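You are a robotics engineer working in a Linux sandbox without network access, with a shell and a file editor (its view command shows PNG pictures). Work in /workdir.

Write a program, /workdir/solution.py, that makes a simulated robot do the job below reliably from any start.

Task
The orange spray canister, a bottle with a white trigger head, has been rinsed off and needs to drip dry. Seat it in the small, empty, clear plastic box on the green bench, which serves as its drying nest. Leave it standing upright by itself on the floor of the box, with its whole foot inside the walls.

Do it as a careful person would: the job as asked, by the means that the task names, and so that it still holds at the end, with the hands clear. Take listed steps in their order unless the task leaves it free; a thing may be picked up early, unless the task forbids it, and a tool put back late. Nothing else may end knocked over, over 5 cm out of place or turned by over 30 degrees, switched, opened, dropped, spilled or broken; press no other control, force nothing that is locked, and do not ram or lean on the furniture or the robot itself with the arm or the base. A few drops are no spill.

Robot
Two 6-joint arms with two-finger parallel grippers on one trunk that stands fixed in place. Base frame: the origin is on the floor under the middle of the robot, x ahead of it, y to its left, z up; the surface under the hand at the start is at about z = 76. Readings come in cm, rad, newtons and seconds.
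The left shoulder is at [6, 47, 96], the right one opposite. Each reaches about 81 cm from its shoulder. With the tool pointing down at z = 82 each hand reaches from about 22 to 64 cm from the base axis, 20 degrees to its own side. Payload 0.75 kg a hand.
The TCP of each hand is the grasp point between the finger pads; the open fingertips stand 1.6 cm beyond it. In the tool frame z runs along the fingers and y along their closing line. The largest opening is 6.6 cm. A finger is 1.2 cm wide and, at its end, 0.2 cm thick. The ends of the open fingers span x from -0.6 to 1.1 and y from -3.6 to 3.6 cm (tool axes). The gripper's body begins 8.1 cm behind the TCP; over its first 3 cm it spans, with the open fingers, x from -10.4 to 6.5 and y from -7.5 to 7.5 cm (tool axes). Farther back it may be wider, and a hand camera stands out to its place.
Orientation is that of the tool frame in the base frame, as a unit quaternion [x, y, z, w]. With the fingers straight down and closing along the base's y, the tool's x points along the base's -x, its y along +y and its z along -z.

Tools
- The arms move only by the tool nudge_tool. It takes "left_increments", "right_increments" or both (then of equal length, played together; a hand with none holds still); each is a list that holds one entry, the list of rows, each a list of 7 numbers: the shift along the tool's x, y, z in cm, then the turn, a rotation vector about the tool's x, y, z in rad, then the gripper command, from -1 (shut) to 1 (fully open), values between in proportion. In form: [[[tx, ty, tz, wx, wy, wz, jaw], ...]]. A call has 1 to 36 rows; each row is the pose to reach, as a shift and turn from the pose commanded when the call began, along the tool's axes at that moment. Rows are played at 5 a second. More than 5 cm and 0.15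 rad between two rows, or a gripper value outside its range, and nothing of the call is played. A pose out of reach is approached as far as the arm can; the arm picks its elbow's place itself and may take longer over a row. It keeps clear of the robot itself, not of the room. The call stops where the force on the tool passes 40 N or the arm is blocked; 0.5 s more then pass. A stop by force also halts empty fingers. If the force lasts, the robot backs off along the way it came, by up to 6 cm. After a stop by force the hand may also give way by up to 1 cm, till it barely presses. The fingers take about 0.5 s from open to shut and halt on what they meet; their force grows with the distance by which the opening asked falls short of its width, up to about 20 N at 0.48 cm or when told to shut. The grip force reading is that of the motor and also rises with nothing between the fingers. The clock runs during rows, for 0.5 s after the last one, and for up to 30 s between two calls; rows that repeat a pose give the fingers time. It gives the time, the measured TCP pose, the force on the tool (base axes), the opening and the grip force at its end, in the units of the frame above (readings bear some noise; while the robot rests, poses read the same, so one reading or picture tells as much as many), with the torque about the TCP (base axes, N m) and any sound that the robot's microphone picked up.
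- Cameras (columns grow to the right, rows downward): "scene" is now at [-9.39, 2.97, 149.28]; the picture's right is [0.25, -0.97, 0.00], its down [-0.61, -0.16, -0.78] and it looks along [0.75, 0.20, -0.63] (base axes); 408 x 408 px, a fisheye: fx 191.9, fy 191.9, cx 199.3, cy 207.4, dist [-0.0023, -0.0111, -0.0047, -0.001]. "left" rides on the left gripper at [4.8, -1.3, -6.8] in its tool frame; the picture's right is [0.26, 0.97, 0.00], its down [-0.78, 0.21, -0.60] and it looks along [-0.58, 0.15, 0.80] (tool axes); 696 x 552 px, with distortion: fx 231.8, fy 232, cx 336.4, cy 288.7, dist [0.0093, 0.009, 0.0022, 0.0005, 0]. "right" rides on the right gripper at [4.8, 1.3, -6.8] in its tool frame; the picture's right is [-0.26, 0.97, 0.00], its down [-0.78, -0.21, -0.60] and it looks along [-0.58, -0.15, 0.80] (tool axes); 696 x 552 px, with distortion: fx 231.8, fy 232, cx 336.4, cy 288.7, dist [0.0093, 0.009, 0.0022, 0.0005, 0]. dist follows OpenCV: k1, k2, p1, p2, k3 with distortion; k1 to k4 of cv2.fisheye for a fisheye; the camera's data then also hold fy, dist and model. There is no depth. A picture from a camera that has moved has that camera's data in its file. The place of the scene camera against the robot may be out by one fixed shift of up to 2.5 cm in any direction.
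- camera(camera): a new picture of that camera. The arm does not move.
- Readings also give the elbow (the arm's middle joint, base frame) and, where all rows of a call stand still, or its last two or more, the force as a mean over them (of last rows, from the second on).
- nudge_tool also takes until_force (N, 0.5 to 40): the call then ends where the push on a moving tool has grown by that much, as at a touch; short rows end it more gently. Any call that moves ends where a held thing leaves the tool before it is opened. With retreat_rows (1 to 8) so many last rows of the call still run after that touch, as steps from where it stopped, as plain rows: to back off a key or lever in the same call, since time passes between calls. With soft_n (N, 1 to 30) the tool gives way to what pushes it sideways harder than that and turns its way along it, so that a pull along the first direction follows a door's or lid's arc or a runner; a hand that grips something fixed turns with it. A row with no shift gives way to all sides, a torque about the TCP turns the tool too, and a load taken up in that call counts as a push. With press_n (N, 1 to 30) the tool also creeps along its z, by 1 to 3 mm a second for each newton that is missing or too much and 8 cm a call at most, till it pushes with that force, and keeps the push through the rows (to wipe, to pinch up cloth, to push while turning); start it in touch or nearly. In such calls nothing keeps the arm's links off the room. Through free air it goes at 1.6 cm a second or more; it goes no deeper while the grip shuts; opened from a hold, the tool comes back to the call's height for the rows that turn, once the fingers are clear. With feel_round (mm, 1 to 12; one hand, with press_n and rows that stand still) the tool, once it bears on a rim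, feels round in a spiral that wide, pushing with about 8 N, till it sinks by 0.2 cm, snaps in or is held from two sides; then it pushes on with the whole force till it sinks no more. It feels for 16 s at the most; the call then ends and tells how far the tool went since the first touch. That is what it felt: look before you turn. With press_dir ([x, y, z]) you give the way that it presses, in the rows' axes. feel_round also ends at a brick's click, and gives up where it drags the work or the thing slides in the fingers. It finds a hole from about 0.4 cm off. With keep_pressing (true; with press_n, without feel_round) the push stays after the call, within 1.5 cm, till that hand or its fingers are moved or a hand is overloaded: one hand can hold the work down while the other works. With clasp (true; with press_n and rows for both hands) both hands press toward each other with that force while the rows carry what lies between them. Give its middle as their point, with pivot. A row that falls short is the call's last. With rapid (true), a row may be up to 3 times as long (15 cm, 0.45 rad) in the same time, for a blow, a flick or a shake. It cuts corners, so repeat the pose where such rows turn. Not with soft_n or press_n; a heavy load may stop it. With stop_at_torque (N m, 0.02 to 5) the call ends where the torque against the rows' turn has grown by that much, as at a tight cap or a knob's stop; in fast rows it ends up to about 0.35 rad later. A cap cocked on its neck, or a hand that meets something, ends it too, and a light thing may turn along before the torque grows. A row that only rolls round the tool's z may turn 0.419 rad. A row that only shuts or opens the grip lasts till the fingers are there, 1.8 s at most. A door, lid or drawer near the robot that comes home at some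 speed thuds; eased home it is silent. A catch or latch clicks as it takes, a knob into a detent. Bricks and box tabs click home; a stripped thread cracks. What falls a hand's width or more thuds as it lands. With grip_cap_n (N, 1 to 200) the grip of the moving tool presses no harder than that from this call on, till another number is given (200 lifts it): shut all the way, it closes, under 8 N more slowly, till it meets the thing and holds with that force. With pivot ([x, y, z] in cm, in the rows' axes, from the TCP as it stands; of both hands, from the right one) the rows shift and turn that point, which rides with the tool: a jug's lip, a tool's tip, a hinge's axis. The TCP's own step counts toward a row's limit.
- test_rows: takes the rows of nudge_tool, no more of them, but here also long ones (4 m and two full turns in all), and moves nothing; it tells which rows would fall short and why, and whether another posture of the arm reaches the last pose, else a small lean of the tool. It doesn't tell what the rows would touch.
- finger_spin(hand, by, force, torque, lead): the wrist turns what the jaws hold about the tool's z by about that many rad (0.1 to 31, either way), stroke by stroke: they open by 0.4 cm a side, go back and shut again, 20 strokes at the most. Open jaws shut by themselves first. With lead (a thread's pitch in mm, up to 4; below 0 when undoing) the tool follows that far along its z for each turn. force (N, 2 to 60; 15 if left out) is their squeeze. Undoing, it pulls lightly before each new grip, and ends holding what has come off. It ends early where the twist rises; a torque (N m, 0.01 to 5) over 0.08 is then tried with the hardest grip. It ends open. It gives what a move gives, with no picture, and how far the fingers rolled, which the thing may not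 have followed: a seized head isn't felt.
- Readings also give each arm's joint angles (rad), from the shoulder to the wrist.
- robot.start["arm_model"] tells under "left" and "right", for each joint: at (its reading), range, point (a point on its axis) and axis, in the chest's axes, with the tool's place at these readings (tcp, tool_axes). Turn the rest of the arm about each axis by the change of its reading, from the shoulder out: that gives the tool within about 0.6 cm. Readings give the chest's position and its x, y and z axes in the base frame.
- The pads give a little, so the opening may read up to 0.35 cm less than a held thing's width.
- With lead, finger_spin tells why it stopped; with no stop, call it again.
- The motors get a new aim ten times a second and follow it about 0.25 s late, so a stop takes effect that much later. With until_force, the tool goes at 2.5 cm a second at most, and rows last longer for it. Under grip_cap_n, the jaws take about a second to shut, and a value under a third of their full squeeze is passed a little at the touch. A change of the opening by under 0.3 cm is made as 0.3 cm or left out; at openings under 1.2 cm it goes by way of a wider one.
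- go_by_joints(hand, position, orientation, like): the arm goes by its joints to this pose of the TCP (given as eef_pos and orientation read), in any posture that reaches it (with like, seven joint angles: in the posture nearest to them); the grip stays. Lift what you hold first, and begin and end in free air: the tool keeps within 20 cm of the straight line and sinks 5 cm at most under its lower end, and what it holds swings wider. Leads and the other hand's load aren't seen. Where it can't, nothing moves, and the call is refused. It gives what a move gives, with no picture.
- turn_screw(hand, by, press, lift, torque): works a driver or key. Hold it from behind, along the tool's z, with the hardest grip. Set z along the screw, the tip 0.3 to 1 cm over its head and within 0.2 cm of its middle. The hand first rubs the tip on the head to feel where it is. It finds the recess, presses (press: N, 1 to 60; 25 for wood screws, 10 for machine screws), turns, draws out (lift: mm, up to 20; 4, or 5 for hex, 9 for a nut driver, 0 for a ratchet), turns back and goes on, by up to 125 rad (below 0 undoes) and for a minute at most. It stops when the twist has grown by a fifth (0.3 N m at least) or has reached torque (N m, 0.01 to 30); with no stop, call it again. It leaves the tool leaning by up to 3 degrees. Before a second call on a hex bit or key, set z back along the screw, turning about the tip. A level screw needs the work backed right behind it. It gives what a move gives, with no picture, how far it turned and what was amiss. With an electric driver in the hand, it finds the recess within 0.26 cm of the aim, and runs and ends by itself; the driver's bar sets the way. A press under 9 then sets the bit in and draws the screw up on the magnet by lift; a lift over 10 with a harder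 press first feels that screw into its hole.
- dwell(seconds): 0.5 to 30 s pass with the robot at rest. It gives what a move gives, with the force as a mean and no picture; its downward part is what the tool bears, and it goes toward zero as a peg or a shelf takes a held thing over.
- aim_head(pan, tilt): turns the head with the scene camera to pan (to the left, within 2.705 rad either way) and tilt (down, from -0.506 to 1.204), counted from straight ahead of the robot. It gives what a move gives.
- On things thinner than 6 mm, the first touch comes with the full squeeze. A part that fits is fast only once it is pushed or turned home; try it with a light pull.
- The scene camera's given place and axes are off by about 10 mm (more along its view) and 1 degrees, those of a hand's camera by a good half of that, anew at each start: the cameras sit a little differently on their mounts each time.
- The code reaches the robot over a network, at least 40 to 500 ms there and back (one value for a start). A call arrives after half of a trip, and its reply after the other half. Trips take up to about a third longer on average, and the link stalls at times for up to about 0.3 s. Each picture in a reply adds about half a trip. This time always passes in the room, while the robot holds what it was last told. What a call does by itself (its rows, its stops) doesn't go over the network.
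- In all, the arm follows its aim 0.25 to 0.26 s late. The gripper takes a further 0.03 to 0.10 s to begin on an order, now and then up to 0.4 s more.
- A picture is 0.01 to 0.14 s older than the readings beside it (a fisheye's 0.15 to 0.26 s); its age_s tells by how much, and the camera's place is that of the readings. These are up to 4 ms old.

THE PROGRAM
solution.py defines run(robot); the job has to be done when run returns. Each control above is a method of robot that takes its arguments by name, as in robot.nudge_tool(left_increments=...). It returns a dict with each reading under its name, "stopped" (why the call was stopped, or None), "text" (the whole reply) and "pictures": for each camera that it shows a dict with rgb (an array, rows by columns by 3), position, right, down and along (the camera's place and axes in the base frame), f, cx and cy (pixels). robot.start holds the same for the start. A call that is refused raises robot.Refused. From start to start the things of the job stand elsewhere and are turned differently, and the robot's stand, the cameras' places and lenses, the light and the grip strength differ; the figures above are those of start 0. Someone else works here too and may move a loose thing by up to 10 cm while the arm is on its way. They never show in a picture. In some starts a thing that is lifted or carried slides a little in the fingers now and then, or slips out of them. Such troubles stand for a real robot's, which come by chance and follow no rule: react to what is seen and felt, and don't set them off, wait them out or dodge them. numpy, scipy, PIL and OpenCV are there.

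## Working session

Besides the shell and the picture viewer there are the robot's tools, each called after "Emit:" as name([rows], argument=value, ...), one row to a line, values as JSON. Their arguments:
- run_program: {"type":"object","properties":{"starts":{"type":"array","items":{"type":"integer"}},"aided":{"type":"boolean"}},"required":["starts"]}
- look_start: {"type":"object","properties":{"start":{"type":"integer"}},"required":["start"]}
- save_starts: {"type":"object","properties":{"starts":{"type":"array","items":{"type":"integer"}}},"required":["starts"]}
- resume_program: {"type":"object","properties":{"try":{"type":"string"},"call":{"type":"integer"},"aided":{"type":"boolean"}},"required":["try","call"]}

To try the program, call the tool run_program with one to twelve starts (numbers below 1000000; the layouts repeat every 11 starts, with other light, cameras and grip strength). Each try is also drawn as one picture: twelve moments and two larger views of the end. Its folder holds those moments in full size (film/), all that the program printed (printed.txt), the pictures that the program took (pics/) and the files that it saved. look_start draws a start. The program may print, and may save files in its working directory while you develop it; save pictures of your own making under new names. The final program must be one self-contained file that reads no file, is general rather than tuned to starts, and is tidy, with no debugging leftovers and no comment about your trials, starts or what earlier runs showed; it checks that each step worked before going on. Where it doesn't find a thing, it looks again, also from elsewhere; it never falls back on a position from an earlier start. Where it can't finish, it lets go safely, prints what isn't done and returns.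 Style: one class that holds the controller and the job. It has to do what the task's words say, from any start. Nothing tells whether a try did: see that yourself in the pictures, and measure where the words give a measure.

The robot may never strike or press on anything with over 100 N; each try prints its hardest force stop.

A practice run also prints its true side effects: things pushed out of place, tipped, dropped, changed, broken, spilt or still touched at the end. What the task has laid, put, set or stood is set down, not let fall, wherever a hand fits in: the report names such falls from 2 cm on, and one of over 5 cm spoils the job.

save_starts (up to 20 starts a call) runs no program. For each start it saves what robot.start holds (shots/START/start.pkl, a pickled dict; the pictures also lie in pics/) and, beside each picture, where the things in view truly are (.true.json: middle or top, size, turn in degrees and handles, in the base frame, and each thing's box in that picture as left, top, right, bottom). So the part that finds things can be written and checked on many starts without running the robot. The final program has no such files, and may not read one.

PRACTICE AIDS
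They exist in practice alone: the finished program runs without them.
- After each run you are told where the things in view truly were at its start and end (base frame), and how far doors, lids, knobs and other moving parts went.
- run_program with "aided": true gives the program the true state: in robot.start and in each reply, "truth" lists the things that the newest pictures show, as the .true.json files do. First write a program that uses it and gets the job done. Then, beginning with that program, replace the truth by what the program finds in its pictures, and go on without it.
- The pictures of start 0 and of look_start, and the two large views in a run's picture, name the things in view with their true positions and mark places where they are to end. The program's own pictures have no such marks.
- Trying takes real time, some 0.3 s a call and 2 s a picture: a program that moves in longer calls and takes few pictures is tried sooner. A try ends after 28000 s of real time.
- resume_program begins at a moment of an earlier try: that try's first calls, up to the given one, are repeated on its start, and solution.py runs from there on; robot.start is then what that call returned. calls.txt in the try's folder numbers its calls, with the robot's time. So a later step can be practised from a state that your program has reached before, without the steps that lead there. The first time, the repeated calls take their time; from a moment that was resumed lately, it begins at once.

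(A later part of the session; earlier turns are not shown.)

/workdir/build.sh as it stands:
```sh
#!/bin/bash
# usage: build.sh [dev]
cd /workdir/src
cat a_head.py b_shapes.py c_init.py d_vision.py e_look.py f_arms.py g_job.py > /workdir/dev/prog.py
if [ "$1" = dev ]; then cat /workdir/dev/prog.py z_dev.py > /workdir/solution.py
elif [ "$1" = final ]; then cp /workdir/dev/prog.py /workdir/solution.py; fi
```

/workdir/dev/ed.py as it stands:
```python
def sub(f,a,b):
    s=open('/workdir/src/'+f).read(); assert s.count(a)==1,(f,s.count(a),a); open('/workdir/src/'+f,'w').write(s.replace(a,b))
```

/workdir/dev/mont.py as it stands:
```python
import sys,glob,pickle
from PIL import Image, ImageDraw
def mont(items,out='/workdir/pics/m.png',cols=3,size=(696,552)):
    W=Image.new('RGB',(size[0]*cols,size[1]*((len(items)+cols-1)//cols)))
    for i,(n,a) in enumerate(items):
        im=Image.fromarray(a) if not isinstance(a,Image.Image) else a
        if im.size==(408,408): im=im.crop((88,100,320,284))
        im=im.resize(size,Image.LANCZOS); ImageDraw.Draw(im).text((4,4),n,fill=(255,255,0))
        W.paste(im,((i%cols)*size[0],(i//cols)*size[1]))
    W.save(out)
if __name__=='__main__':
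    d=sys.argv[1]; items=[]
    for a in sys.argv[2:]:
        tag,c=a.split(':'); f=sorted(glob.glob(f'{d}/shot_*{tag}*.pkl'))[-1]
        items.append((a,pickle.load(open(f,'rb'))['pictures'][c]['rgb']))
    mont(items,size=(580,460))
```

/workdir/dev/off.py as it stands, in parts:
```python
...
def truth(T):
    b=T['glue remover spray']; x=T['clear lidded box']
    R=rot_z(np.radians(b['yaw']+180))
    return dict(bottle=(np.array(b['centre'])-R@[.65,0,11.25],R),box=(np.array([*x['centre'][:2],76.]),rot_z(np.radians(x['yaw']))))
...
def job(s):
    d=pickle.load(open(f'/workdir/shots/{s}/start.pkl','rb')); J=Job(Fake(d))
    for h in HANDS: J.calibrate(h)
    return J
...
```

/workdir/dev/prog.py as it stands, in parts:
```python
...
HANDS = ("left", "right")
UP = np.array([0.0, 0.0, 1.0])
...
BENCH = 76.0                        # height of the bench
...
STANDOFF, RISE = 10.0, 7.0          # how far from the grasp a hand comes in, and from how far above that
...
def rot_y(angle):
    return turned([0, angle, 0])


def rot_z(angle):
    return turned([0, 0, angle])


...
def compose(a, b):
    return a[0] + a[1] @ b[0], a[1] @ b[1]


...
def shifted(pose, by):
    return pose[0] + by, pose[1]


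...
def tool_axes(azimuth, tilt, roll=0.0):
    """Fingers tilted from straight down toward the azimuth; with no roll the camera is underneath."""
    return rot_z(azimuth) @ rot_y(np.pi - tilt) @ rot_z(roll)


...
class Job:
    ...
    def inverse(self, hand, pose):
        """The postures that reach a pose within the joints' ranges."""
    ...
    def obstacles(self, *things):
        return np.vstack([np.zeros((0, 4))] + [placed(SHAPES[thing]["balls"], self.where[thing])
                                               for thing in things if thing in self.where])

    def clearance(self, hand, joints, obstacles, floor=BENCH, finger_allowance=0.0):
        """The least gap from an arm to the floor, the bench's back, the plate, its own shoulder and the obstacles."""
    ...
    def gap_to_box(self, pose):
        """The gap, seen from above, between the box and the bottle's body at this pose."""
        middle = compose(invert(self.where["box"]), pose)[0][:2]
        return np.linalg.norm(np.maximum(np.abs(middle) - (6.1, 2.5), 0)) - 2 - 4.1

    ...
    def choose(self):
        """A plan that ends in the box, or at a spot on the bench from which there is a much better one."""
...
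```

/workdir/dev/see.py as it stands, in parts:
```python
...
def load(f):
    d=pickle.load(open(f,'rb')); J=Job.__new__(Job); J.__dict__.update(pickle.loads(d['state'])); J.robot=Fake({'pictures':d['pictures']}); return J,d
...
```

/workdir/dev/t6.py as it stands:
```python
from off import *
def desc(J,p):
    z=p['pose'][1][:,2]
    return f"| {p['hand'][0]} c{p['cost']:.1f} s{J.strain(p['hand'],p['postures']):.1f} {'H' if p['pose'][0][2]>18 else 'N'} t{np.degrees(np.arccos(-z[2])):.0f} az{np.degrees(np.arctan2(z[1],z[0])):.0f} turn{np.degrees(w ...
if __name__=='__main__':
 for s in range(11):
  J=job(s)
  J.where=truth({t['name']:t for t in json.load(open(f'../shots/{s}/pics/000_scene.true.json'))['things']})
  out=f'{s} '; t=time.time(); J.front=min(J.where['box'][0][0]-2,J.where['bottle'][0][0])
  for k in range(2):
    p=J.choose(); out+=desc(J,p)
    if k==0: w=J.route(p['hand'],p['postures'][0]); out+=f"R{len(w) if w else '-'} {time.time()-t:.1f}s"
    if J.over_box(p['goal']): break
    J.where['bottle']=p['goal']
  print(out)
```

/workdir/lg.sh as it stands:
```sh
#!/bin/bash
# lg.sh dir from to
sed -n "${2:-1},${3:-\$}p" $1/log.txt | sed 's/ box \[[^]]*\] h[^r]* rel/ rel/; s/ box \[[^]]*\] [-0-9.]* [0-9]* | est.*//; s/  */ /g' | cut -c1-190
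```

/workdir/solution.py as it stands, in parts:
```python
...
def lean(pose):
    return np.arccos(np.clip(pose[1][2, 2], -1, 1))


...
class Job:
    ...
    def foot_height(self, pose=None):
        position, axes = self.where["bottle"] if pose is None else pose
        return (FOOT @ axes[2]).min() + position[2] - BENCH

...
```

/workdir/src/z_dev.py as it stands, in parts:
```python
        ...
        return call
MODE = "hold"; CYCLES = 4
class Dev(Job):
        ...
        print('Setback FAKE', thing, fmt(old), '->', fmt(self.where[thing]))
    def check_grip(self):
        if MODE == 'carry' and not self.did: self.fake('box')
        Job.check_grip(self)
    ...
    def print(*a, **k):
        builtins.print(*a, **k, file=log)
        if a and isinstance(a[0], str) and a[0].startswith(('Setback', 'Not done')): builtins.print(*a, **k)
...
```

```bash
cd /workdir; ls runs | tail -30; grep -n "HOLD\|Setback" runs/019_start16/log.txt; wc -l runs/019_start16/log.txt; tail -50 runs/019_start16/log.txt | cut -c1-230
```

```text
014_start73
014_start75
015_start77
015_start79
015_start82
015_start84
016_start100
016_start101
016_start102
016_start103
016_start104
016_start105
016_start106
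016_start107
016_start108
016_start109
016_start110
017_start100
017_start110
017_start113
017_start118
018_start100
018_start113
018_start118
018_start16
018_start41
018_start75
019_start100
019_start16
019_start75
102:HOLD 0 14.7/2.9/1 14.8/2.8/2 14.8/2.8/1 14.7/2.8/1 14.8/2.8/2 14.8/2.8/1
141:HOLD 25 14.8/2.9/2 14.8/2.9/1 the left hand was stopped: stopped in ro
144 runs/019_start16/log.txt
   #98 l 6 t=115.3 [36.55 21.81 90.98] F[ 2. -0.  4.] w=2.84 g=20.7  
L19 #101 1.7s bot/l:0.63(170) bot/r:0.74(151) bot/s:0.57(77) box/l:0.62(28) box/r:0.75(64) box/s:0.67(73)
     bottle [35.47 21.07 75.75] h-87 l1.3 box [32.93  0.25 76.03] h90 l0.5 rel [20.81 -2.55 -0.29] h-177 l1.8 tcp [-0.14 -0.13 14.75] z [ 0.93  0.01 -0.36]
     TRUE [35.4, 20.1, 87.3] yaw 93.0 tilt 2 foot 76.0 box [33.0, 0.0, 79.0] -90.0 0 | est [35.27 20.52 87.01] 75.7
   #102 l 1 t=118.2 [36.55 21.81 90.97] F[-1.  0.  6.] w=2.84 g=20.5  
   #103 l 7 t=121.1 [36.49 21.88 90.8 ] F[1. 2. 3.] w=6.59 g=0.1  
   #104 l 11 t=123.9 [35.66 30.21 99.88] F[ -1.  -2. -11.] w=6.59 g=0.1  
HOLD 0 14.7/2.9/1 14.8/2.8/2 14.8/2.8/1 14.7/2.8/1 14.8/2.8/2 14.8/2.8/1
L20 #107 3.0s bot/l:0.79(148) bot/r:0.65(133) bot/s:0.58(82) box/l:0.70(54) box/r:0.76(65) box/s:0.67(73)
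     bottle [35.32 21.18 75.88] h-87 l0.7 box [32.79  0.34 76.08] h90 l0.5 rel [20.83 -2.58 -0.31] h-177 l0.8 
     TRUE [35.7, 20.1, 87.2] yaw 93.0 tilt 0 foot 76.0 box [33.0, 0.0, 79.0] -90.0 0 | est [35.47 20.6  87.13] 75.8
   #108 r J t=128.2 [38.49 -0.96 92.52] F[-13.  -8.   2.] w=6.6 g=0.1  
   #109 l J t=129.9 [35.56 40.62 89.32] F[13.  1. -3.] w=6.59 g=0.0  
   #110 l J t=131.5 [41.33 47.97 92.65] F[14.  1. -2.] w=6.59 g=0.0  
   #111 l J t=133.1 [ 43.    40.91 100.31] F[15.  1. -1.] w=6.59 g=0.1  
   #112 l J t=134.7 [ 31.33  29.88 100.56] F[14. -1. -2.] w=6.59 g=0.1  
L21 #115 3.2s bot/l:0.85(159) bot/r:0.66(132) bot/s:0.56(79) box/l:0.86(104) box/r:0.81(64) box/s:0.67(73)
     bottle [35.23 21.08 75.93] h-86 l0.7 box [32.76  0.14 76.05] h91 l0.6 rel [20.91 -2.67 -0.21] h-177 l1.2 
     TRUE [35.7, 20.1, 87.2] yaw 93.0 tilt 0 foot 76.0 box [33.0, 0.0, 79.0] -90.0 0 | est [35.27 20.58 87.18] 75.9
   #116 l 4 t=139.9 [31.18 30.06 95.43] F[ 2. -2.  8.] w=6.59 g=0.1  
L22 #119 3.3s bot/l:0.66(119) bot/r:0.66(134) bot/s:0.57(81) box/l:0.80(80) box/r:0.81(64) box/s:0.68(74)
     bottle [35.45 21.14 75.92] h-87 l0.6 box [32.9   0.17 76.05] h90 l0.5 rel [20.97 -2.59 -0.2 ] h-178 l0.8 
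     TRUE [35.7, 20.1, 87.2] yaw 93.0 tilt 0 foot 76.0 box [33.0, 0.0, 79.0] -90.0 0 | est [35.54 20.59 87.17] 75.9
   #120 l 5 t=145.2 [34.34 25.53 92.48] F[-10.   3.   4.] w=6.59 g=0.1  
   #121 l 1 t=146.0 [34.97 25.33 92.68] F[-10.   5.   4.] w=6.59 g=0.1  
L23 #124 1.3s bot/l:0.73(156) bot/r:0.74(151) bot/s:0.56(79) box/l:0.49(45) box/r:0.86(68) box/s:0.67(73)
     bottle [35.5  21.15 75.87] h-87 l0.6 box [32.9   0.27 76.07] h90 l0.6 rel [20.88 -2.6  -0.29] h-177 l0.7 tcp [-3.49 -1.71 16.08] z [ 0.86  0.39 -0.33]
     TRUE [35.7, 20.1, 87.2] yaw 93.0 tilt 0 foot 76.0 box [33.0, 0.0, 79.0] -90.0 0 | est [35.61 20.59 87.12] 75.8
   #125 l 3 t=149.0 [36.67 22.16 91.4 ] F[-10.   6.   4.] w=6.59 g=0.1  
L24 #128 1.8s bot/l:0.71(189) bot/r:0.69(141) bot/s:0.56(73) box/r:0.84(66) box/s:0.68(74)
     bottle [35.35 21.21 75.95] h-88 l0.6 box [32.95  0.31 76.04] h90 l0.4 rel [20.88 -2.55 -0.12] h-178 l0.4 tcp [-0.2  -0.22 14.88] z [ 0.86  0.39 -0.34]
     TRUE [35.7, 20.1, 87.2] yaw 93.0 tilt 0 foot 76.0 box [33.0, 0.0, 79.0] -90.0 0 | est [35.48 20.61 87.2 ] 75.9
   #129 l 7 t=153.4 [36.73 21.96 91.35] F[-9.  1.  8.] w=2.86 g=20.5  
   #130 l 3 t=154.7 [36.37 22.19 92.13] F[  0.   2. -19.] w=2.86 g=20.7  
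   #131 l 2 t=155.7 [36.62 21.92 93.61] F[  0.   0. -18.] w=2.86 g=20.7  
L25 #134 1.9s bot/l:0.70(162) bot/r:0.67(149) bot/s:0.56(76) box/l:0.49(37) box/r:0.87(69) box/s:0.68(73)
     bottle [35.6  21.36 77.94] h-87 l0.9 box [32.84  0.12 76.04] h90 l0.6 rel [21.24 -2.74  1.88] h-177 l1.0 tcp [-0.1  -0.2  14.76] z [ 0.86  0.39 -0.33]
     TRUE [35.8, 20.1, 89.5] yaw 93.0 tilt 2 foot 78.1 box [33.0, 0.0, 79.0] -90.0 0 | est [35.63 20.54 89.18] 77.9
   #135 l 4 t=159.4 [36.49 18.98 94.82] F[ -2.   3. -15.] w=2.86 g=21.6  
L26 #138 2.1s bot/l:0.69(164) bot/r:0.66(183) bot/s:0.52(72) box/l:0.72(46) box/r:0.87(69) box/s:0.65(71)
     bottle [35.5  18.21 79.22] h-87 l0.2 box [32.81  0.18 76.03] h90 l0.5 rel [18.01 -2.79  3.19] h-177 l0.8 tcp [-0.11 -0.2  14.75] z [ 0.86  0.39 -0.33]
     TRUE [35.7, 17.1, 90.7] yaw 93.0 tilt 1 foot 79.4 box [33.0, 0.0, 79.0] -90.0 0 | est [35.49 17.57 90.47] 79.2
   #139 l 6 t=164.7 [38.71 23.66 95.42] F[-1. -0.  0.] w=0.0 g=16.2 stopped in row 6 (left hand): the held thing left the tool; the commanded pose is now the measured one 
   #140 l 1 t=165.5 [38.71 23.66 95.42] F[1. 1. 0.] w=0.0 g=16.7  
   #141 l 7 t=168.5 [38.74 23.66 95.37] F[ 3.  1. -3.] w=6.6 g=0.0  
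   #142 l 11 t=171.3 [ 34.53  31.23 104.43] F[  1.   1. -10.] w=6.6 g=0.0  
HOLD 25 14.8/2.9/2 14.8/2.9/1 the left hand was stopped: stopped in ro
L27 #145 14.6s bot/l:0.80(52) bot/r:0.68(115) bot/s:0.76(78) box/l:0.78(43) box/r:0.82(65) box/s:0.66(73)
     bottle [41.25 23.28 79.27] h-157 l94.2 box [32.74  0.03 76.01] h90 l0.3 rel [23.28 -8.4   3.33] h113 l94.2 
     TRUE [44.7, 12.2, 78.2] yaw 21.0 tilt 95 foot 74.5 box [33.0, 0.0, 79.0] -90.0 0 | est [44.61 12.56 78.41] 76.8
```

```bash
cd /workdir; ls runs | wc -l; ls runs | tr '\n' ' '; echo; grep -l "left the tool" runs/*/log.txt runs/*/printed.txt runs/*/calls.txt 2>/dev/null; ls runs/019_start16 | head -30; sed -n 135,146p runs/019_start16/calls.txt | cut -c1-200; cat dev/off.py
```

```text
99
002_start6 003_start0 004_start1 004_start2 004_start3 004_start4 004_start5 004_start7 004_start8 004_start9 005_start0 005_start2 005_start8 006_start10 006_start11 006_start12 006_start14 006_start15 006_start16 006_start17 006_start18 006_start20 006_start21 007_start16 007_start6 007_start8 008_start0 008_start2 008_start3 008_start4 008_start6 008_start7 008_start8 008_start9 009_start23 009_start25 009_start27 009_start3 009_start30 009_start32 010_start8 011_start16 012_start33 012_start34 012_start35 012_start36 012_start37 012_start38 012_start39 012_start40 012_start41 012_start42 012_start43 013_start16 013_start41 013_start42 013_start44 013_start48 013_start52 013_start54 013_start55 013_start59 013_start63 013_start65 013_start8 014_start66 014_start68 014_start70 014_start72 014_start73 014_start75 015_start77 015_start79 015_start82 015_start84 016_start100 016_start101 016_start102 016_start103 016_start104 016_start105 016_start106 016_start107 016_start108 016_start109 016_start110 017_start100 017_start110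 017_start113 017_start118 018_start100 018_start113 018_start118 018_start16 018_start41 018_start75 019_start100 019_start16 019_start75 
runs/005_start8/log.txt
runs/006_start16/log.txt
runs/018_start75/log.txt
runs/019_start16/log.txt
runs/005_start8/printed.txt
runs/006_start16/printed.txt
runs/018_start75/printed.txt
calls.txt
film
film.png
log.txt
look_00.pkl
look_27.pkl
pics
printed.txt
solution.py
135 159.4 s nudge_tool
136 159.5 s camera
137 159.7 s camera
138 159.9 s camera
139 164.7 s nudge_tool
140 165.5 s nudge_tool
141 168.5 s nudge_tool
142 171.3 s nudge_tool
143 171.4 s camera
144 171.6 s camera
145 171.8 s camera
from prog import *
import pickle,glob,time,json
from mont import mont
np.set_printoptions(precision=2,suppress=True,linewidth=190)
def truth(T):
    b=T['glue remover spray']; x=T['clear lidded box']
    R=rot_z(np.radians(b['yaw']+180))
    return dict(bottle=(np.array(b['centre'])-R@[.65,0,11.25],R),box=(np.array([*x['centre'][:2],76.]),rot_z(np.radians(x['yaw']))))
class Fake:
    def __init__(s,start): s.start=start; s.pics=start['pictures']
    def camera(s,camera): return {'pictures':s.pics}
def job(s):
    d=pickle.load(open(f'/workdir/shots/{s}/start.pkl','rb')); J=Job(Fake(d))
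    for h in HANDS: J.calibrate(h)
    return J
def draw(J,view,fits):
    im=view['picture']['rgb'].copy(); s=3; im=cv2.resize(im,None,fx=s,fy=s,interpolation=cv2.INTER_CUBIC); allp=[]
    for thing,seen in fits.items():
        pts,n,k=J.outline(view,SHAPES[thing],seen); px=J.project(view,pts@seen[1].T+seen[0]); allp.append(px[J.in_frame(view,px)])
        for p in px: cv2.circle(im,tuple(np.clip((p+.5)*s,-99,9999).astype(int).tolist()),3 if view['grain']>1 else 1,(255,0,255),-1)
    allp=np.vstack(allp) if allp else []
    if len(allp):
        lo,hi=allp.min(0)*s,allp.max(0)*s; c=(lo+hi)/2; w=max((hi-lo)[0],(hi-lo)[1]*1.26)*.6+30
        M=np.array([[1,0,w-c[0]],[0,1,w/1.26-c[1]]]); im=cv2.warpAffine(im,M,(int(2*w),int(2*w/1.26)))
    return im
```

```bash
cd /workdir; for r in 005_start8 006_start16 018_start75; do echo == $r; n=$(grep -n "left the tool" runs/$r/log.txt | head -1 | cut -d: -f1); ./lg.sh runs/$r $((n-14)) $((n+8)); done; grep -c "left the tool" runs/018_start75/log.txt
```

```text
== 005_start8
 #13 l 1 t=19.6 [30.76 33.13 99.98] F[3. 1. 7.] w=6.6 g=0.0 
L2 #16 0.5s bot/l:0.90(154) bot/r:0.72(105) bot/s:0.80(98) box/l:0.82(46) box/r:0.80(106) box/s:0.84(91)
 bottle [30.11 32.58 75.95] h-133 l0.1 rel [32.36 2.87 -0.11] h138 l0.3 tcp [-1.01 0.06 24.29] z [ 0.5 0. -0.87]
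 TRUE [29.5, 31.9, 87.2] yaw 48.0 tilt 0 foot 76.0
 #17 l 3 t=21.5 [29.91 32.38 96.17] F[3. 0. 7.] w=6.6 g=0.0 
L3 #20 0.8s bot/l:0.73(121) bot/r:0.77(108) bot/s:0.80(97) box/l:0.69(24) box/r:0.82(108) box/s:0.84(92)
 bottle [30.04 32.79 75.91] h-133 l0.9 rel [32.62 3.02 -0.08] h137 l0.7 tcp [ 0.2 -0.06 20.46] z [ 0.5 0.02 -0.87]
 TRUE [29.5, 31.9, 87.2] yaw 48.0 tilt 0 foot 76.0
 #21 l 7 t=24.7 [29.8 32.25 96. ] F[ 1. -0. 7.] w=2.37 g=32.8 
 #22 l 4 t=26.1 [29.63 33.06 97.71] F[ -0. -1. -15.] w=2.37 g=33.2 
 #23 l 2 t=27.1 [29.81 33.13 98.9 ] F[ -1. -1. -15.] w=2.37 g=32.8 
L4 #26 0.8s bot/l:0.63(114) bot/r:0.76(114) bot/s:0.79(100) box/l:0.82(45) box/r:0.83(110) box/s:0.84(92)
 bottle [30.41 33.57 78.73] h-135 l0.5 rel [33.42 2.67 2.73] h136 l0.7 tcp [ 0.36 0.07 20.24] z [ 0.5 0.01 -0.86]
 TRUE [29.6, 32.7, 90.2] yaw 46.0 tilt 1 foot 78.8
 #27 l 23 t=30.8 [ 30.47 26.47 100.29] F[ 2. -1. 1.] w=0.0 g=23.2 stopped in row 9 (left hand): the held thing left the tool; the commanded pose is now the measured one 
Setback: the left hand was stopped: stopped in row 9 (left hand): the held thing left the tool; the commanded pose is now the measured one
 #28 l 7 t=33.0 [ 30.47 26.47 100.3 ] F[-1. 0. -2.] w=6.6 g=0.1 
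 #29 l 8 t=35.1 [ 30.68 29.41 111.29] F[-2. -1. -9.] w=6.6 g=0.0 
L5 #32 1.6s bot/l:0.87(98) bot/r:0.72(109) bot/s:0.77(88) box/l:0.92(128) box/r:0.82(108) box/s:0.85(92)
 bottle [30.03 30.58 75.98] h-129 l0.4 rel [30.31 2.76 -0.03] h141 l0.4 
 TRUE [29.6, 29.8, 87.2] yaw 52.0 tilt 0 foot 76.0
PLAN left cost 0.69 grasp [ 0. 0. 20.4] [ 0.5 0. -0.87] x [0.87 0. 0.5 ] goal [32.68 0.26 76.4 ] h-90 l0.0 0.1s
 #33 r J t=38.0 [ 35.97 -19.4 92.35] F[11. 5. -5.] w=6.6 g=0.0 
== 006_start16
L3 #21 1.5s bot/l:0.89(133) bot/r:0.62(99) bot/s:0.58(79) box/l:0.77(53) box/r:0.81(99) box/s:0.69(75)
 bottle [26.06 18.16 76.03] h-85 l1.1 rel [17.94 6.48 0.02] h-175 l0.7 tcp [ 0.16 -0.2 20.38] z [ 0.51 -0.01 -0.86]
 TRUE [26.8, 17.0, 87.2] yaw 94.0 tilt 0 foot 76.0
 #22 l 7 t=32.3 [26.7 17.55 96.63] F[-2. 3. 2.] w=2.38 g=21.2 
 #23 l 3 t=33.5 [26.69 17.61 97.53] F[ 2. 1. -16.] w=2.38 g=21.3 
 #24 l 3 t=34.8 [ 26.99 17.21 100.01] F[ 2. -1. -8.] w=2.66 g=0.1 
L4 #27 1.8s bot/l:0.72(119) bot/r:0.62(101) bot/s:0.59(84) box/l:0.81(87) box/r:0.79(94) box/s:0.71(77)
 bottle [27.01 17.17 76.09] h-86 l0.8 rel [16.85 5.48 0.08] h-176 l1.3 tcp [-0.64 -0.11 23.51] z [ 0.51 0. -0.86]
 TRUE [27.3, 16.0, 87.3] yaw 93.0 tilt 2 foot 76.0
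 #28 l 6 t=38.9 [ 27.61 17.07 107.37] F[ 0. -3. -15.] w=2.38 g=21.3 
L5 #31 1.1s bot/l:0.75(124) bot/r:0.76(99) bot/s:0.59(91) box/l:0.77(74) box/r:0.82(112) box/s:0.71(77)
 bottle [27.1 17.35 83.28] h-84 l1.1 rel [17.1 5.2 7.23] h-175 l1.1 tcp [-0.62 0.02 23.58] z [ 0.52 0. -0.86]
 TRUE [28.0, 16.1, 94.5] yaw 95.0 tilt 1 foot 83.2
 #32 l 12 t=43.4 [ 32.93 0.86 108.92] F[-12. 17. -15.] w=2.32 g=20.4 
 #33 l 1 t=44.5 [ 32.99 0.61 109.51] F[ 5. -7. 6.] w=0.0 g=16.4 stopped in row 1 (left hand): the held thing left the tool; the commanded pose is now the measured one ['heard: thud']
Setback: the left hand was stopped: stopped in row 1 (left hand): the held thing left the tool; the commanded pose is now the measured one
 #34 l 7 t=46.7 [ 32.99 0.62 109.48] F[ 5. -6. 5.] w=6.6 g=0.1 
 #35 l 8 t=48.9 [ 32.61 3.97 121.45] F[-14. 16. -17.] w=6.6 g=0.1 
L6 #38 16.3s box/l:0.72(78) box/r:0.60(81) box/s:0.56(62)
 bottle [27.1 17.35 83.28] h-84 l1.1 rel [18.55 2.46 7.21] h174 l1.1 
 TRUE [34.3, -5.0, 82.0] yaw 155.0 tilt 76 foot 73.9
 #39 r 9 t=68.1 [ 36.87 -19.87 104.52] F[ 0. 0. -9.] w=6.6 g=0.0 
 #40 r J t=69.2 [ 36.02 -17.88 111.3 ] F[ 0. 1. -8.] w=6.6 g=0.2 
== 018_start75
 bottle [32.93 -5.83 76.33] h-87 l0.4 rel [-0.31 -0.33 0.32] h-176 l0.3 
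 TRUE [33.1, -6.8, 87.6] yaw 93.0 tilt 0 foot 76.4
 #633 l 5 t=1161.5 [32.56 -1.39 91.01] F[-9. 12. 7.] w=6.6 g=0.0 
 #634 l 1 t=1162.8 [32.8 -1.9 91.29] F[-7. 9. 6.] w=6.6 g=0.0 
L114 #637 4.4s bot/l:0.82(168) bot/r:0.53(29) bot/s:0.49(69)
 bottle [33.12 -6.2 76.41] h-86 l1.6 rel [-0.69 -0.52 0.39] h-175 l1.5 tcp [-4.2 0.08 15.07] z [ 0.99 0.01 -0.15]
 TRUE [33.1, -6.8, 87.6] yaw 93.0 tilt 0 foot 76.4
 #638 l 3 t=1170.5 [33. -5.78 91.01] F[-8. 14. 6.] w=6.6 g=0.0 
L115 #641 3.7s bot/l:0.69(181) bot/r:0.46(26) bot/s:0.46(60)
 bottle [33.48 -6.13 76.38] h-84 l1.4 rel [-0.61 -0.88 0.37] h-173 l1.4 tcp [-0.35 0.06 14.75] z [ 0.98 -0. -0.18]
 TRUE [33.1, -6.8, 87.6] yaw 93.0 tilt 0 foot 76.4
 #642 l 7 t=1179.0 [33.04 -5.97 91.09] F[-4. 7. 7.] w=2.79 g=32.6 
 #643 l 8 t=1182.0 [32.76 -5.99 94.67] F[ 1. 2. -17.] w=2.95 g=32.7 
 #644 l 5 t=1184.0 [ 32.86 -6.49 100.2 ] F[ 0. 1. -8.] w=3.17 g=0.1 
 #645 l 2 t=1185.2 [ 32.83 -6.53 100.38] F[ 3. -2. 0.] w=0.0 g=23.2 stopped in row 1 (left hand): the held thing left the tool; the commanded pose is now the measured one 
Setback in scatter: the left hand was stopped: stopped in row 1 (left hand): the held thing left the tool; the commanded pose is now the measured one
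 #646 l 1 t=1186.3 [ 32.83 -6.52 100.37] F[ 1. -1. 2.] w=0.0 g=22.1 
 #647 l 7 t=1188.9 [ 32.81 -6.51 100.26] F[-2. 3. -0.] w=6.6 g=0.1 
 #648 l 11 t=1192.0 [ 31.8 2.3 107.31] F[ -1. 0. -10.] w=6.6 g=0.1 
L116 #651 23.5s 
 bottle [33.48 -6.13 76.38] h-84 l1.4 rel [-0.61 -0.88 0.37] h-173 l1.4 
 TRUE [33.4, -8.7, 87.6] yaw 92.0 tilt 0 foot 76.4
 #652 r 7 t=1219.3 [21.43 -6.21 98.98] F[-1. 2. -3.] w=6.6 g=0.1 
2
```

```bash
cd /workdir; ./build.sh dev; cd dev; cat > t14.py <<'E'
from off import *
from t6 import desc
import sys
from multiprocessing import Pool
def fallen(kind,k):
    rng=np.random.default_rng(k); s=int(rng.choice([0,1,2,3])); J=job(s)
    J.where=truth({t['name']:t for t in json.load(open(f'../shots/{s}/pics/000_scene.true.json'))['things']}); box=J.where['box']
    J.front=min(box[0][0]-2,J.where['bottle'][0][0])
    if kind=='box':
        d=k%2; n=(k//2)%2; roll=rng.uniform(-.45,.45)
        ax=rot_z(np.pi*d)@rot_y(1.34)@rot_z(np.pi*n+roll); b=compose(box,(rot_z(np.pi*d)@[-6.5,0,4.25],ax)); tag=f'd{d} n{n} r{roll:.1f}'
    else:
        while True:
            u=rng.uniform(-np.pi,np.pi); p=np.array([box[0][0]+rng.uniform(-7,8),box[0][1]+rng.uniform(-5,32),79.3])
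            b=(p,rot_z(u)@rot_y(np.radians(94.5))@rot_z(np.pi/2*rng.choice([-1,1])))
            pts=[shifted(b,b[1][:,2]*z) for z in (3,8,14,19)]
            if min(J.gap_to_box(q) for q in pts)>-1 and pts[1][0][0]>box[0][0]-10 and pts[3][0][0]>24 and pts[3][0][0]<box[0][0]+17: break
        tag=f'{p[:2].round()} u{np.degrees(u):.0f}'
    J.where['bottle']=b
    return J,f'{s} {tag} '
def case(a):
    J,tag=fallen(*a); start=J.where['bottle']; out=''
    for hand in HANDS:
      for az,tilt,roll in itertools.product((90,-90),(70,90),(0,180)):
        axes=tool_axes(*np.radians([az,tilt,roll])); held=(14.7*UP-.2*axes[:,2],axes)
        w=compose(start,held)
        if w[1][2,2]>0: continue
        off=shifted(held,-axes[:,2]*STANDOFF); above=shifted(compose(start,off),RISE*UP)
        q=J.inverse(hand,w); qa=J.inverse(hand,above); qo=J.inverse(hand,compose(start,off))
        out+=f" {hand[0]}{tilt}/{roll}:"+('%.1f'%max(J.clearance(hand,x,J.obstacles('box'),BENCH,1.2) for x in q) if q else '-')+('o' if qo else '')+('a' if qa else '')
    try: return tag+out+desc(J,J.choose())
    except RuntimeError as e: return tag+out+' NONE'
if __name__=='__main__':
    J=job(0); print({k:v for k,v in J.arm['left'].items()})
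    with Pool(2) as P:
        for r in P.map(case,[('bench',k) for k in range(100,124)],1): print(r)
E
nproc; time python3 t14.py
```

```text
2
{'shoulder': array([ 5.99, 47.  , 95.99]), 'upper': np.float64(30.582859578528613), 'bend': np.float64(0.1957987043026534), 'fore': np.float64(30.004701297731305), 'tool': np.float64(19.981231817867304), 'sign': array([-1.,  1.,  1., -1.,  1., -1.]), 'range': array([[-3.05,  3.05],
       [-1.82,  1.22],
       [ 0.03,  3.11],
       [-3.05,  3.05],
       [-1.83,  2.2 ],
       [-3.05,  3.05]])}
3 [45.  9.] u171  l70/0:-2.0oa l70/180:-0.1oa l90/0:1.9oa l90/180:1.8oa r70/0:- r70/180:- r90/0:- r90/180:-| l c4.3 s0.7 N t90 az-90 turn99 to[35.  0.] cl0.7 
1 [43.  7.] u-51  l70/0:- l70/180:- l90/0:- l90/180:- r70/0:- r70/180:- r90/0:- r90/180:- NONE
1 [38. 18.] u67  l70/0:2.0oa l70/180:1.8oa l90/0:1.9oa l90/180:1.8oa r70/0:- r70/180:- r90/0:- r90/180:-| l c3.3 s0.0 N t80 az-90 turn-67 to[36.  7.] cl0.7 
2 [29. 27.] u-99  l70/0:-0.4oa l70/180:-0.6oa l90/0:0.1oa l90/180:0.0oa r70/0:-0.4oa r70/180:-0.6oa r90/0:- r90/180:- NONE
2 [34. 16.] u107  l70/0:0.7oa l70/180:0.4oa l90/0:1.9oa l90/180:1.8oa r70/0:- r70/180:- r90/0:- r90/180:-| l c4.9 s1.4 N t80 az-90 turn-107 to[33.  0.] cl0.7 
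1 [34. 18.] u-37  l70/0:- l70/180:- l90/0:1.9o l90/180:- r70/0:- r70/180:- r90/0:- r90/180:- NONE
2 [31. 32.] u-110  l70/0:-1.2oa l70/180:-1.0oa l90/0:-0.0oa l90/180:-0.2oa r70/0:- r70/180:-oa r90/0:- r90/180:- NONE
0 [30. 17.] u9  l70/0:-0.2oa l70/180:1.8oa l90/0:1.9oa l90/180:1.8oa r70/0:- r70/180:- r90/0:- r90/180:- NONE
0 [36. 23.] u91  l70/0:2.0oa l70/180:1.8oa l90/0:1.9oa l90/180:1.8oa r70/0:- r70/180:- r90/0:- r90/180:-| l c3.5 s0.0 N t70 az-90 turn-91 to[33. -5.] cl0.8 
2 [37. 28.] u56  l70/0:2.0oa l70/180:1.8oa l90/0:1.9oa l90/180:1.8oa r70/0:- r70/180:- r90/0:- r90/180:-| l c3.3 s0.0 N t70 az90 turn-56 to[33.  0.] cl0.8 
2 [33. 21.] u50  l70/0:2.0oa l70/180:1.8oa l90/0:1.9oa l90/180:1.8oa r70/0:- r70/180:- r90/0:- r90/180:-| l c3.3 s0.0 N t70 az90 turn-50 to[33.  0.] cl0.8 
1 [33. 15.] u96  l70/0:2.0oa l70/180:1.8oa l90/0:1.9oa l90/180:1.8oa r70/0:- r70/180:- r90/0:- r90/180:-| l c4.1 s0.6 N t70 az90 turn-96 to[36.  7.] cl0.8 
0 [40. 19.] u116  l70/0:2.0oa l70/180:1.8oa l90/0:1.9oa l90/180:1.8oa r70/0:- r70/180:- r90/0:- r90/180:-| l c4.8 s1.3 N t80 az90 turn-116 to[33. -5.] cl0.7 
1 [43. 15.] u81  l70/0:2.0oa l70/180:1.8oa l90/0:1.9oa l90/180:1.8oa r70/0:- r70/180:- r90/0:- r90/180:-| l c3.4 s0.0 N t80 az90 turn-81 to[36.  7.] cl0.7 
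0 [28.  8.] u96  l70/0:-0.2oa l70/180:-0.3oa l90/0:0.3oa l90/180:0.2oa r70/0:- r70/180:- r90/0:- r90/180:- NONE
2 [34. 25.] u37  l70/0:0.7oa l70/180:1.8oa l90/0:1.9oa l90/180:1.8oa r70/0:- r70/180:- r90/0:- r90/180:- NONE
0 [40. 25.] u136  l70/0:-1.5oa l70/180:-0.3oa l90/0:1.9oa l90/180:1.8oa r70/0:- r70/180:- r90/0:- r90/180:- NONE
0 [31. 16.] u5  l70/0:-1.3o l70/180:1.8o l90/0:1.9oa l90/180:1.8oa r70/0:- r70/180:- r90/0:- r90/180:- NONE
1 [32. 10.] u11  l70/0:1.1 l70/180:1.8 l90/0:1.9oa l90/180:1.8oa r70/0:- r70/180:- r90/0:- r90/180:- NONE
1 [31.  6.] u92  l70/0:2.0oa l70/180:1.8oa l90/0:1.9oa l90/180:1.8oa r70/0:- r70/180:- r90/0:- r90/180:-| l c3.7 s0.3 N t80 az90 turn-92 to[36.  6.] cl0.7 
1 [34. 18.] u-31  l70/0:- l70/180:- l90/0:1.9oa l90/180:1.8oa r70/0:- r70/180:- r90/0:- r90/180:- NONE
1 [43.  6.] u-73  l70/0:- l70/180:- l90/0:- l90/180:- r70/0:0.8oa r70/180:0.7oa r90/0:0.4oa r90/180:0.7oa NONE
3 [44.  9.] u116  l70/0:2.0oa l70/180:1.8oa l90/0:1.9oa l90/180:1.8oa r70/0:- r70/180:- r90/0:- r90/180:-| l c3.9 s0.4 N t80 az90 turn-116 to[35.  0.] cl0.7 
0 [38. 24.] u-117  l70/0:1.1oa l70/180:0.4oa l90/0:1.9oa l90/180:1.8oa r70/0:- r70/180:0.4oa r90/0:- r90/180:-| l c3.1 s0.0 N t80 az90 turn27 to[38. 24.] cl0.7 
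real	0m30.928s
user	0m59.473s
sys	0m0.336s
```

```bash
cd /workdir/dev; python3 - <<'E'
from ed import sub
sub('z_dev.py','MODE = "hold"','MODE = "drop"')
sub('z_dev.py','''    def check_grip(self):
''','''    drops = 0
    def play(self, hand, aims, jaws=None):
        if MODE == 'drop' and self.grip is not None and hand == self.hand and jaws is None and len(aims) >= 4 and self.drops < 4 and self.foot_height() > 1.5 and lean(self.where['bottle']) < .2:
            rng = np.random.default_rng(int(abs(self.now[hand + '_eef_pos'][0] * 1e4)))
            if rng.random() < .7:
                self.drops += 1; k = int(rng.integers(0, len(aims) - 2)); n = int(rng.integers(3, 6))
                aims = (aims + [aims[-1]] * 9)[:k + n + 2]
                print('Setback DROP', k, n, 'height', round(self.foot_height(), 1))
                Job.play(self, hand, aims, [-1] * k + [rng.uniform(.1, .4)] * n + [-1] * 2)
                raise RuntimeError('dropped')
        if 'bottle' in self.where and lean(self.where['bottle']) > .6: self.drops = 9
        Job.play(self, hand, aims, jaws)
    def check_grip(self):
''')
E
cat ed.py; cd ..; ./build.sh dev; grep -n "^MODE" solution.py
```

```text
def sub(f,a,b):
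    s=open('/workdir/src/'+f).read(); assert s.count(a)==1,(f,s.count(a),a); open('/workdir/src/'+f,'w').write(s.replace(a,b))
1188:MODE = "drop"; CYCLES = 4
```

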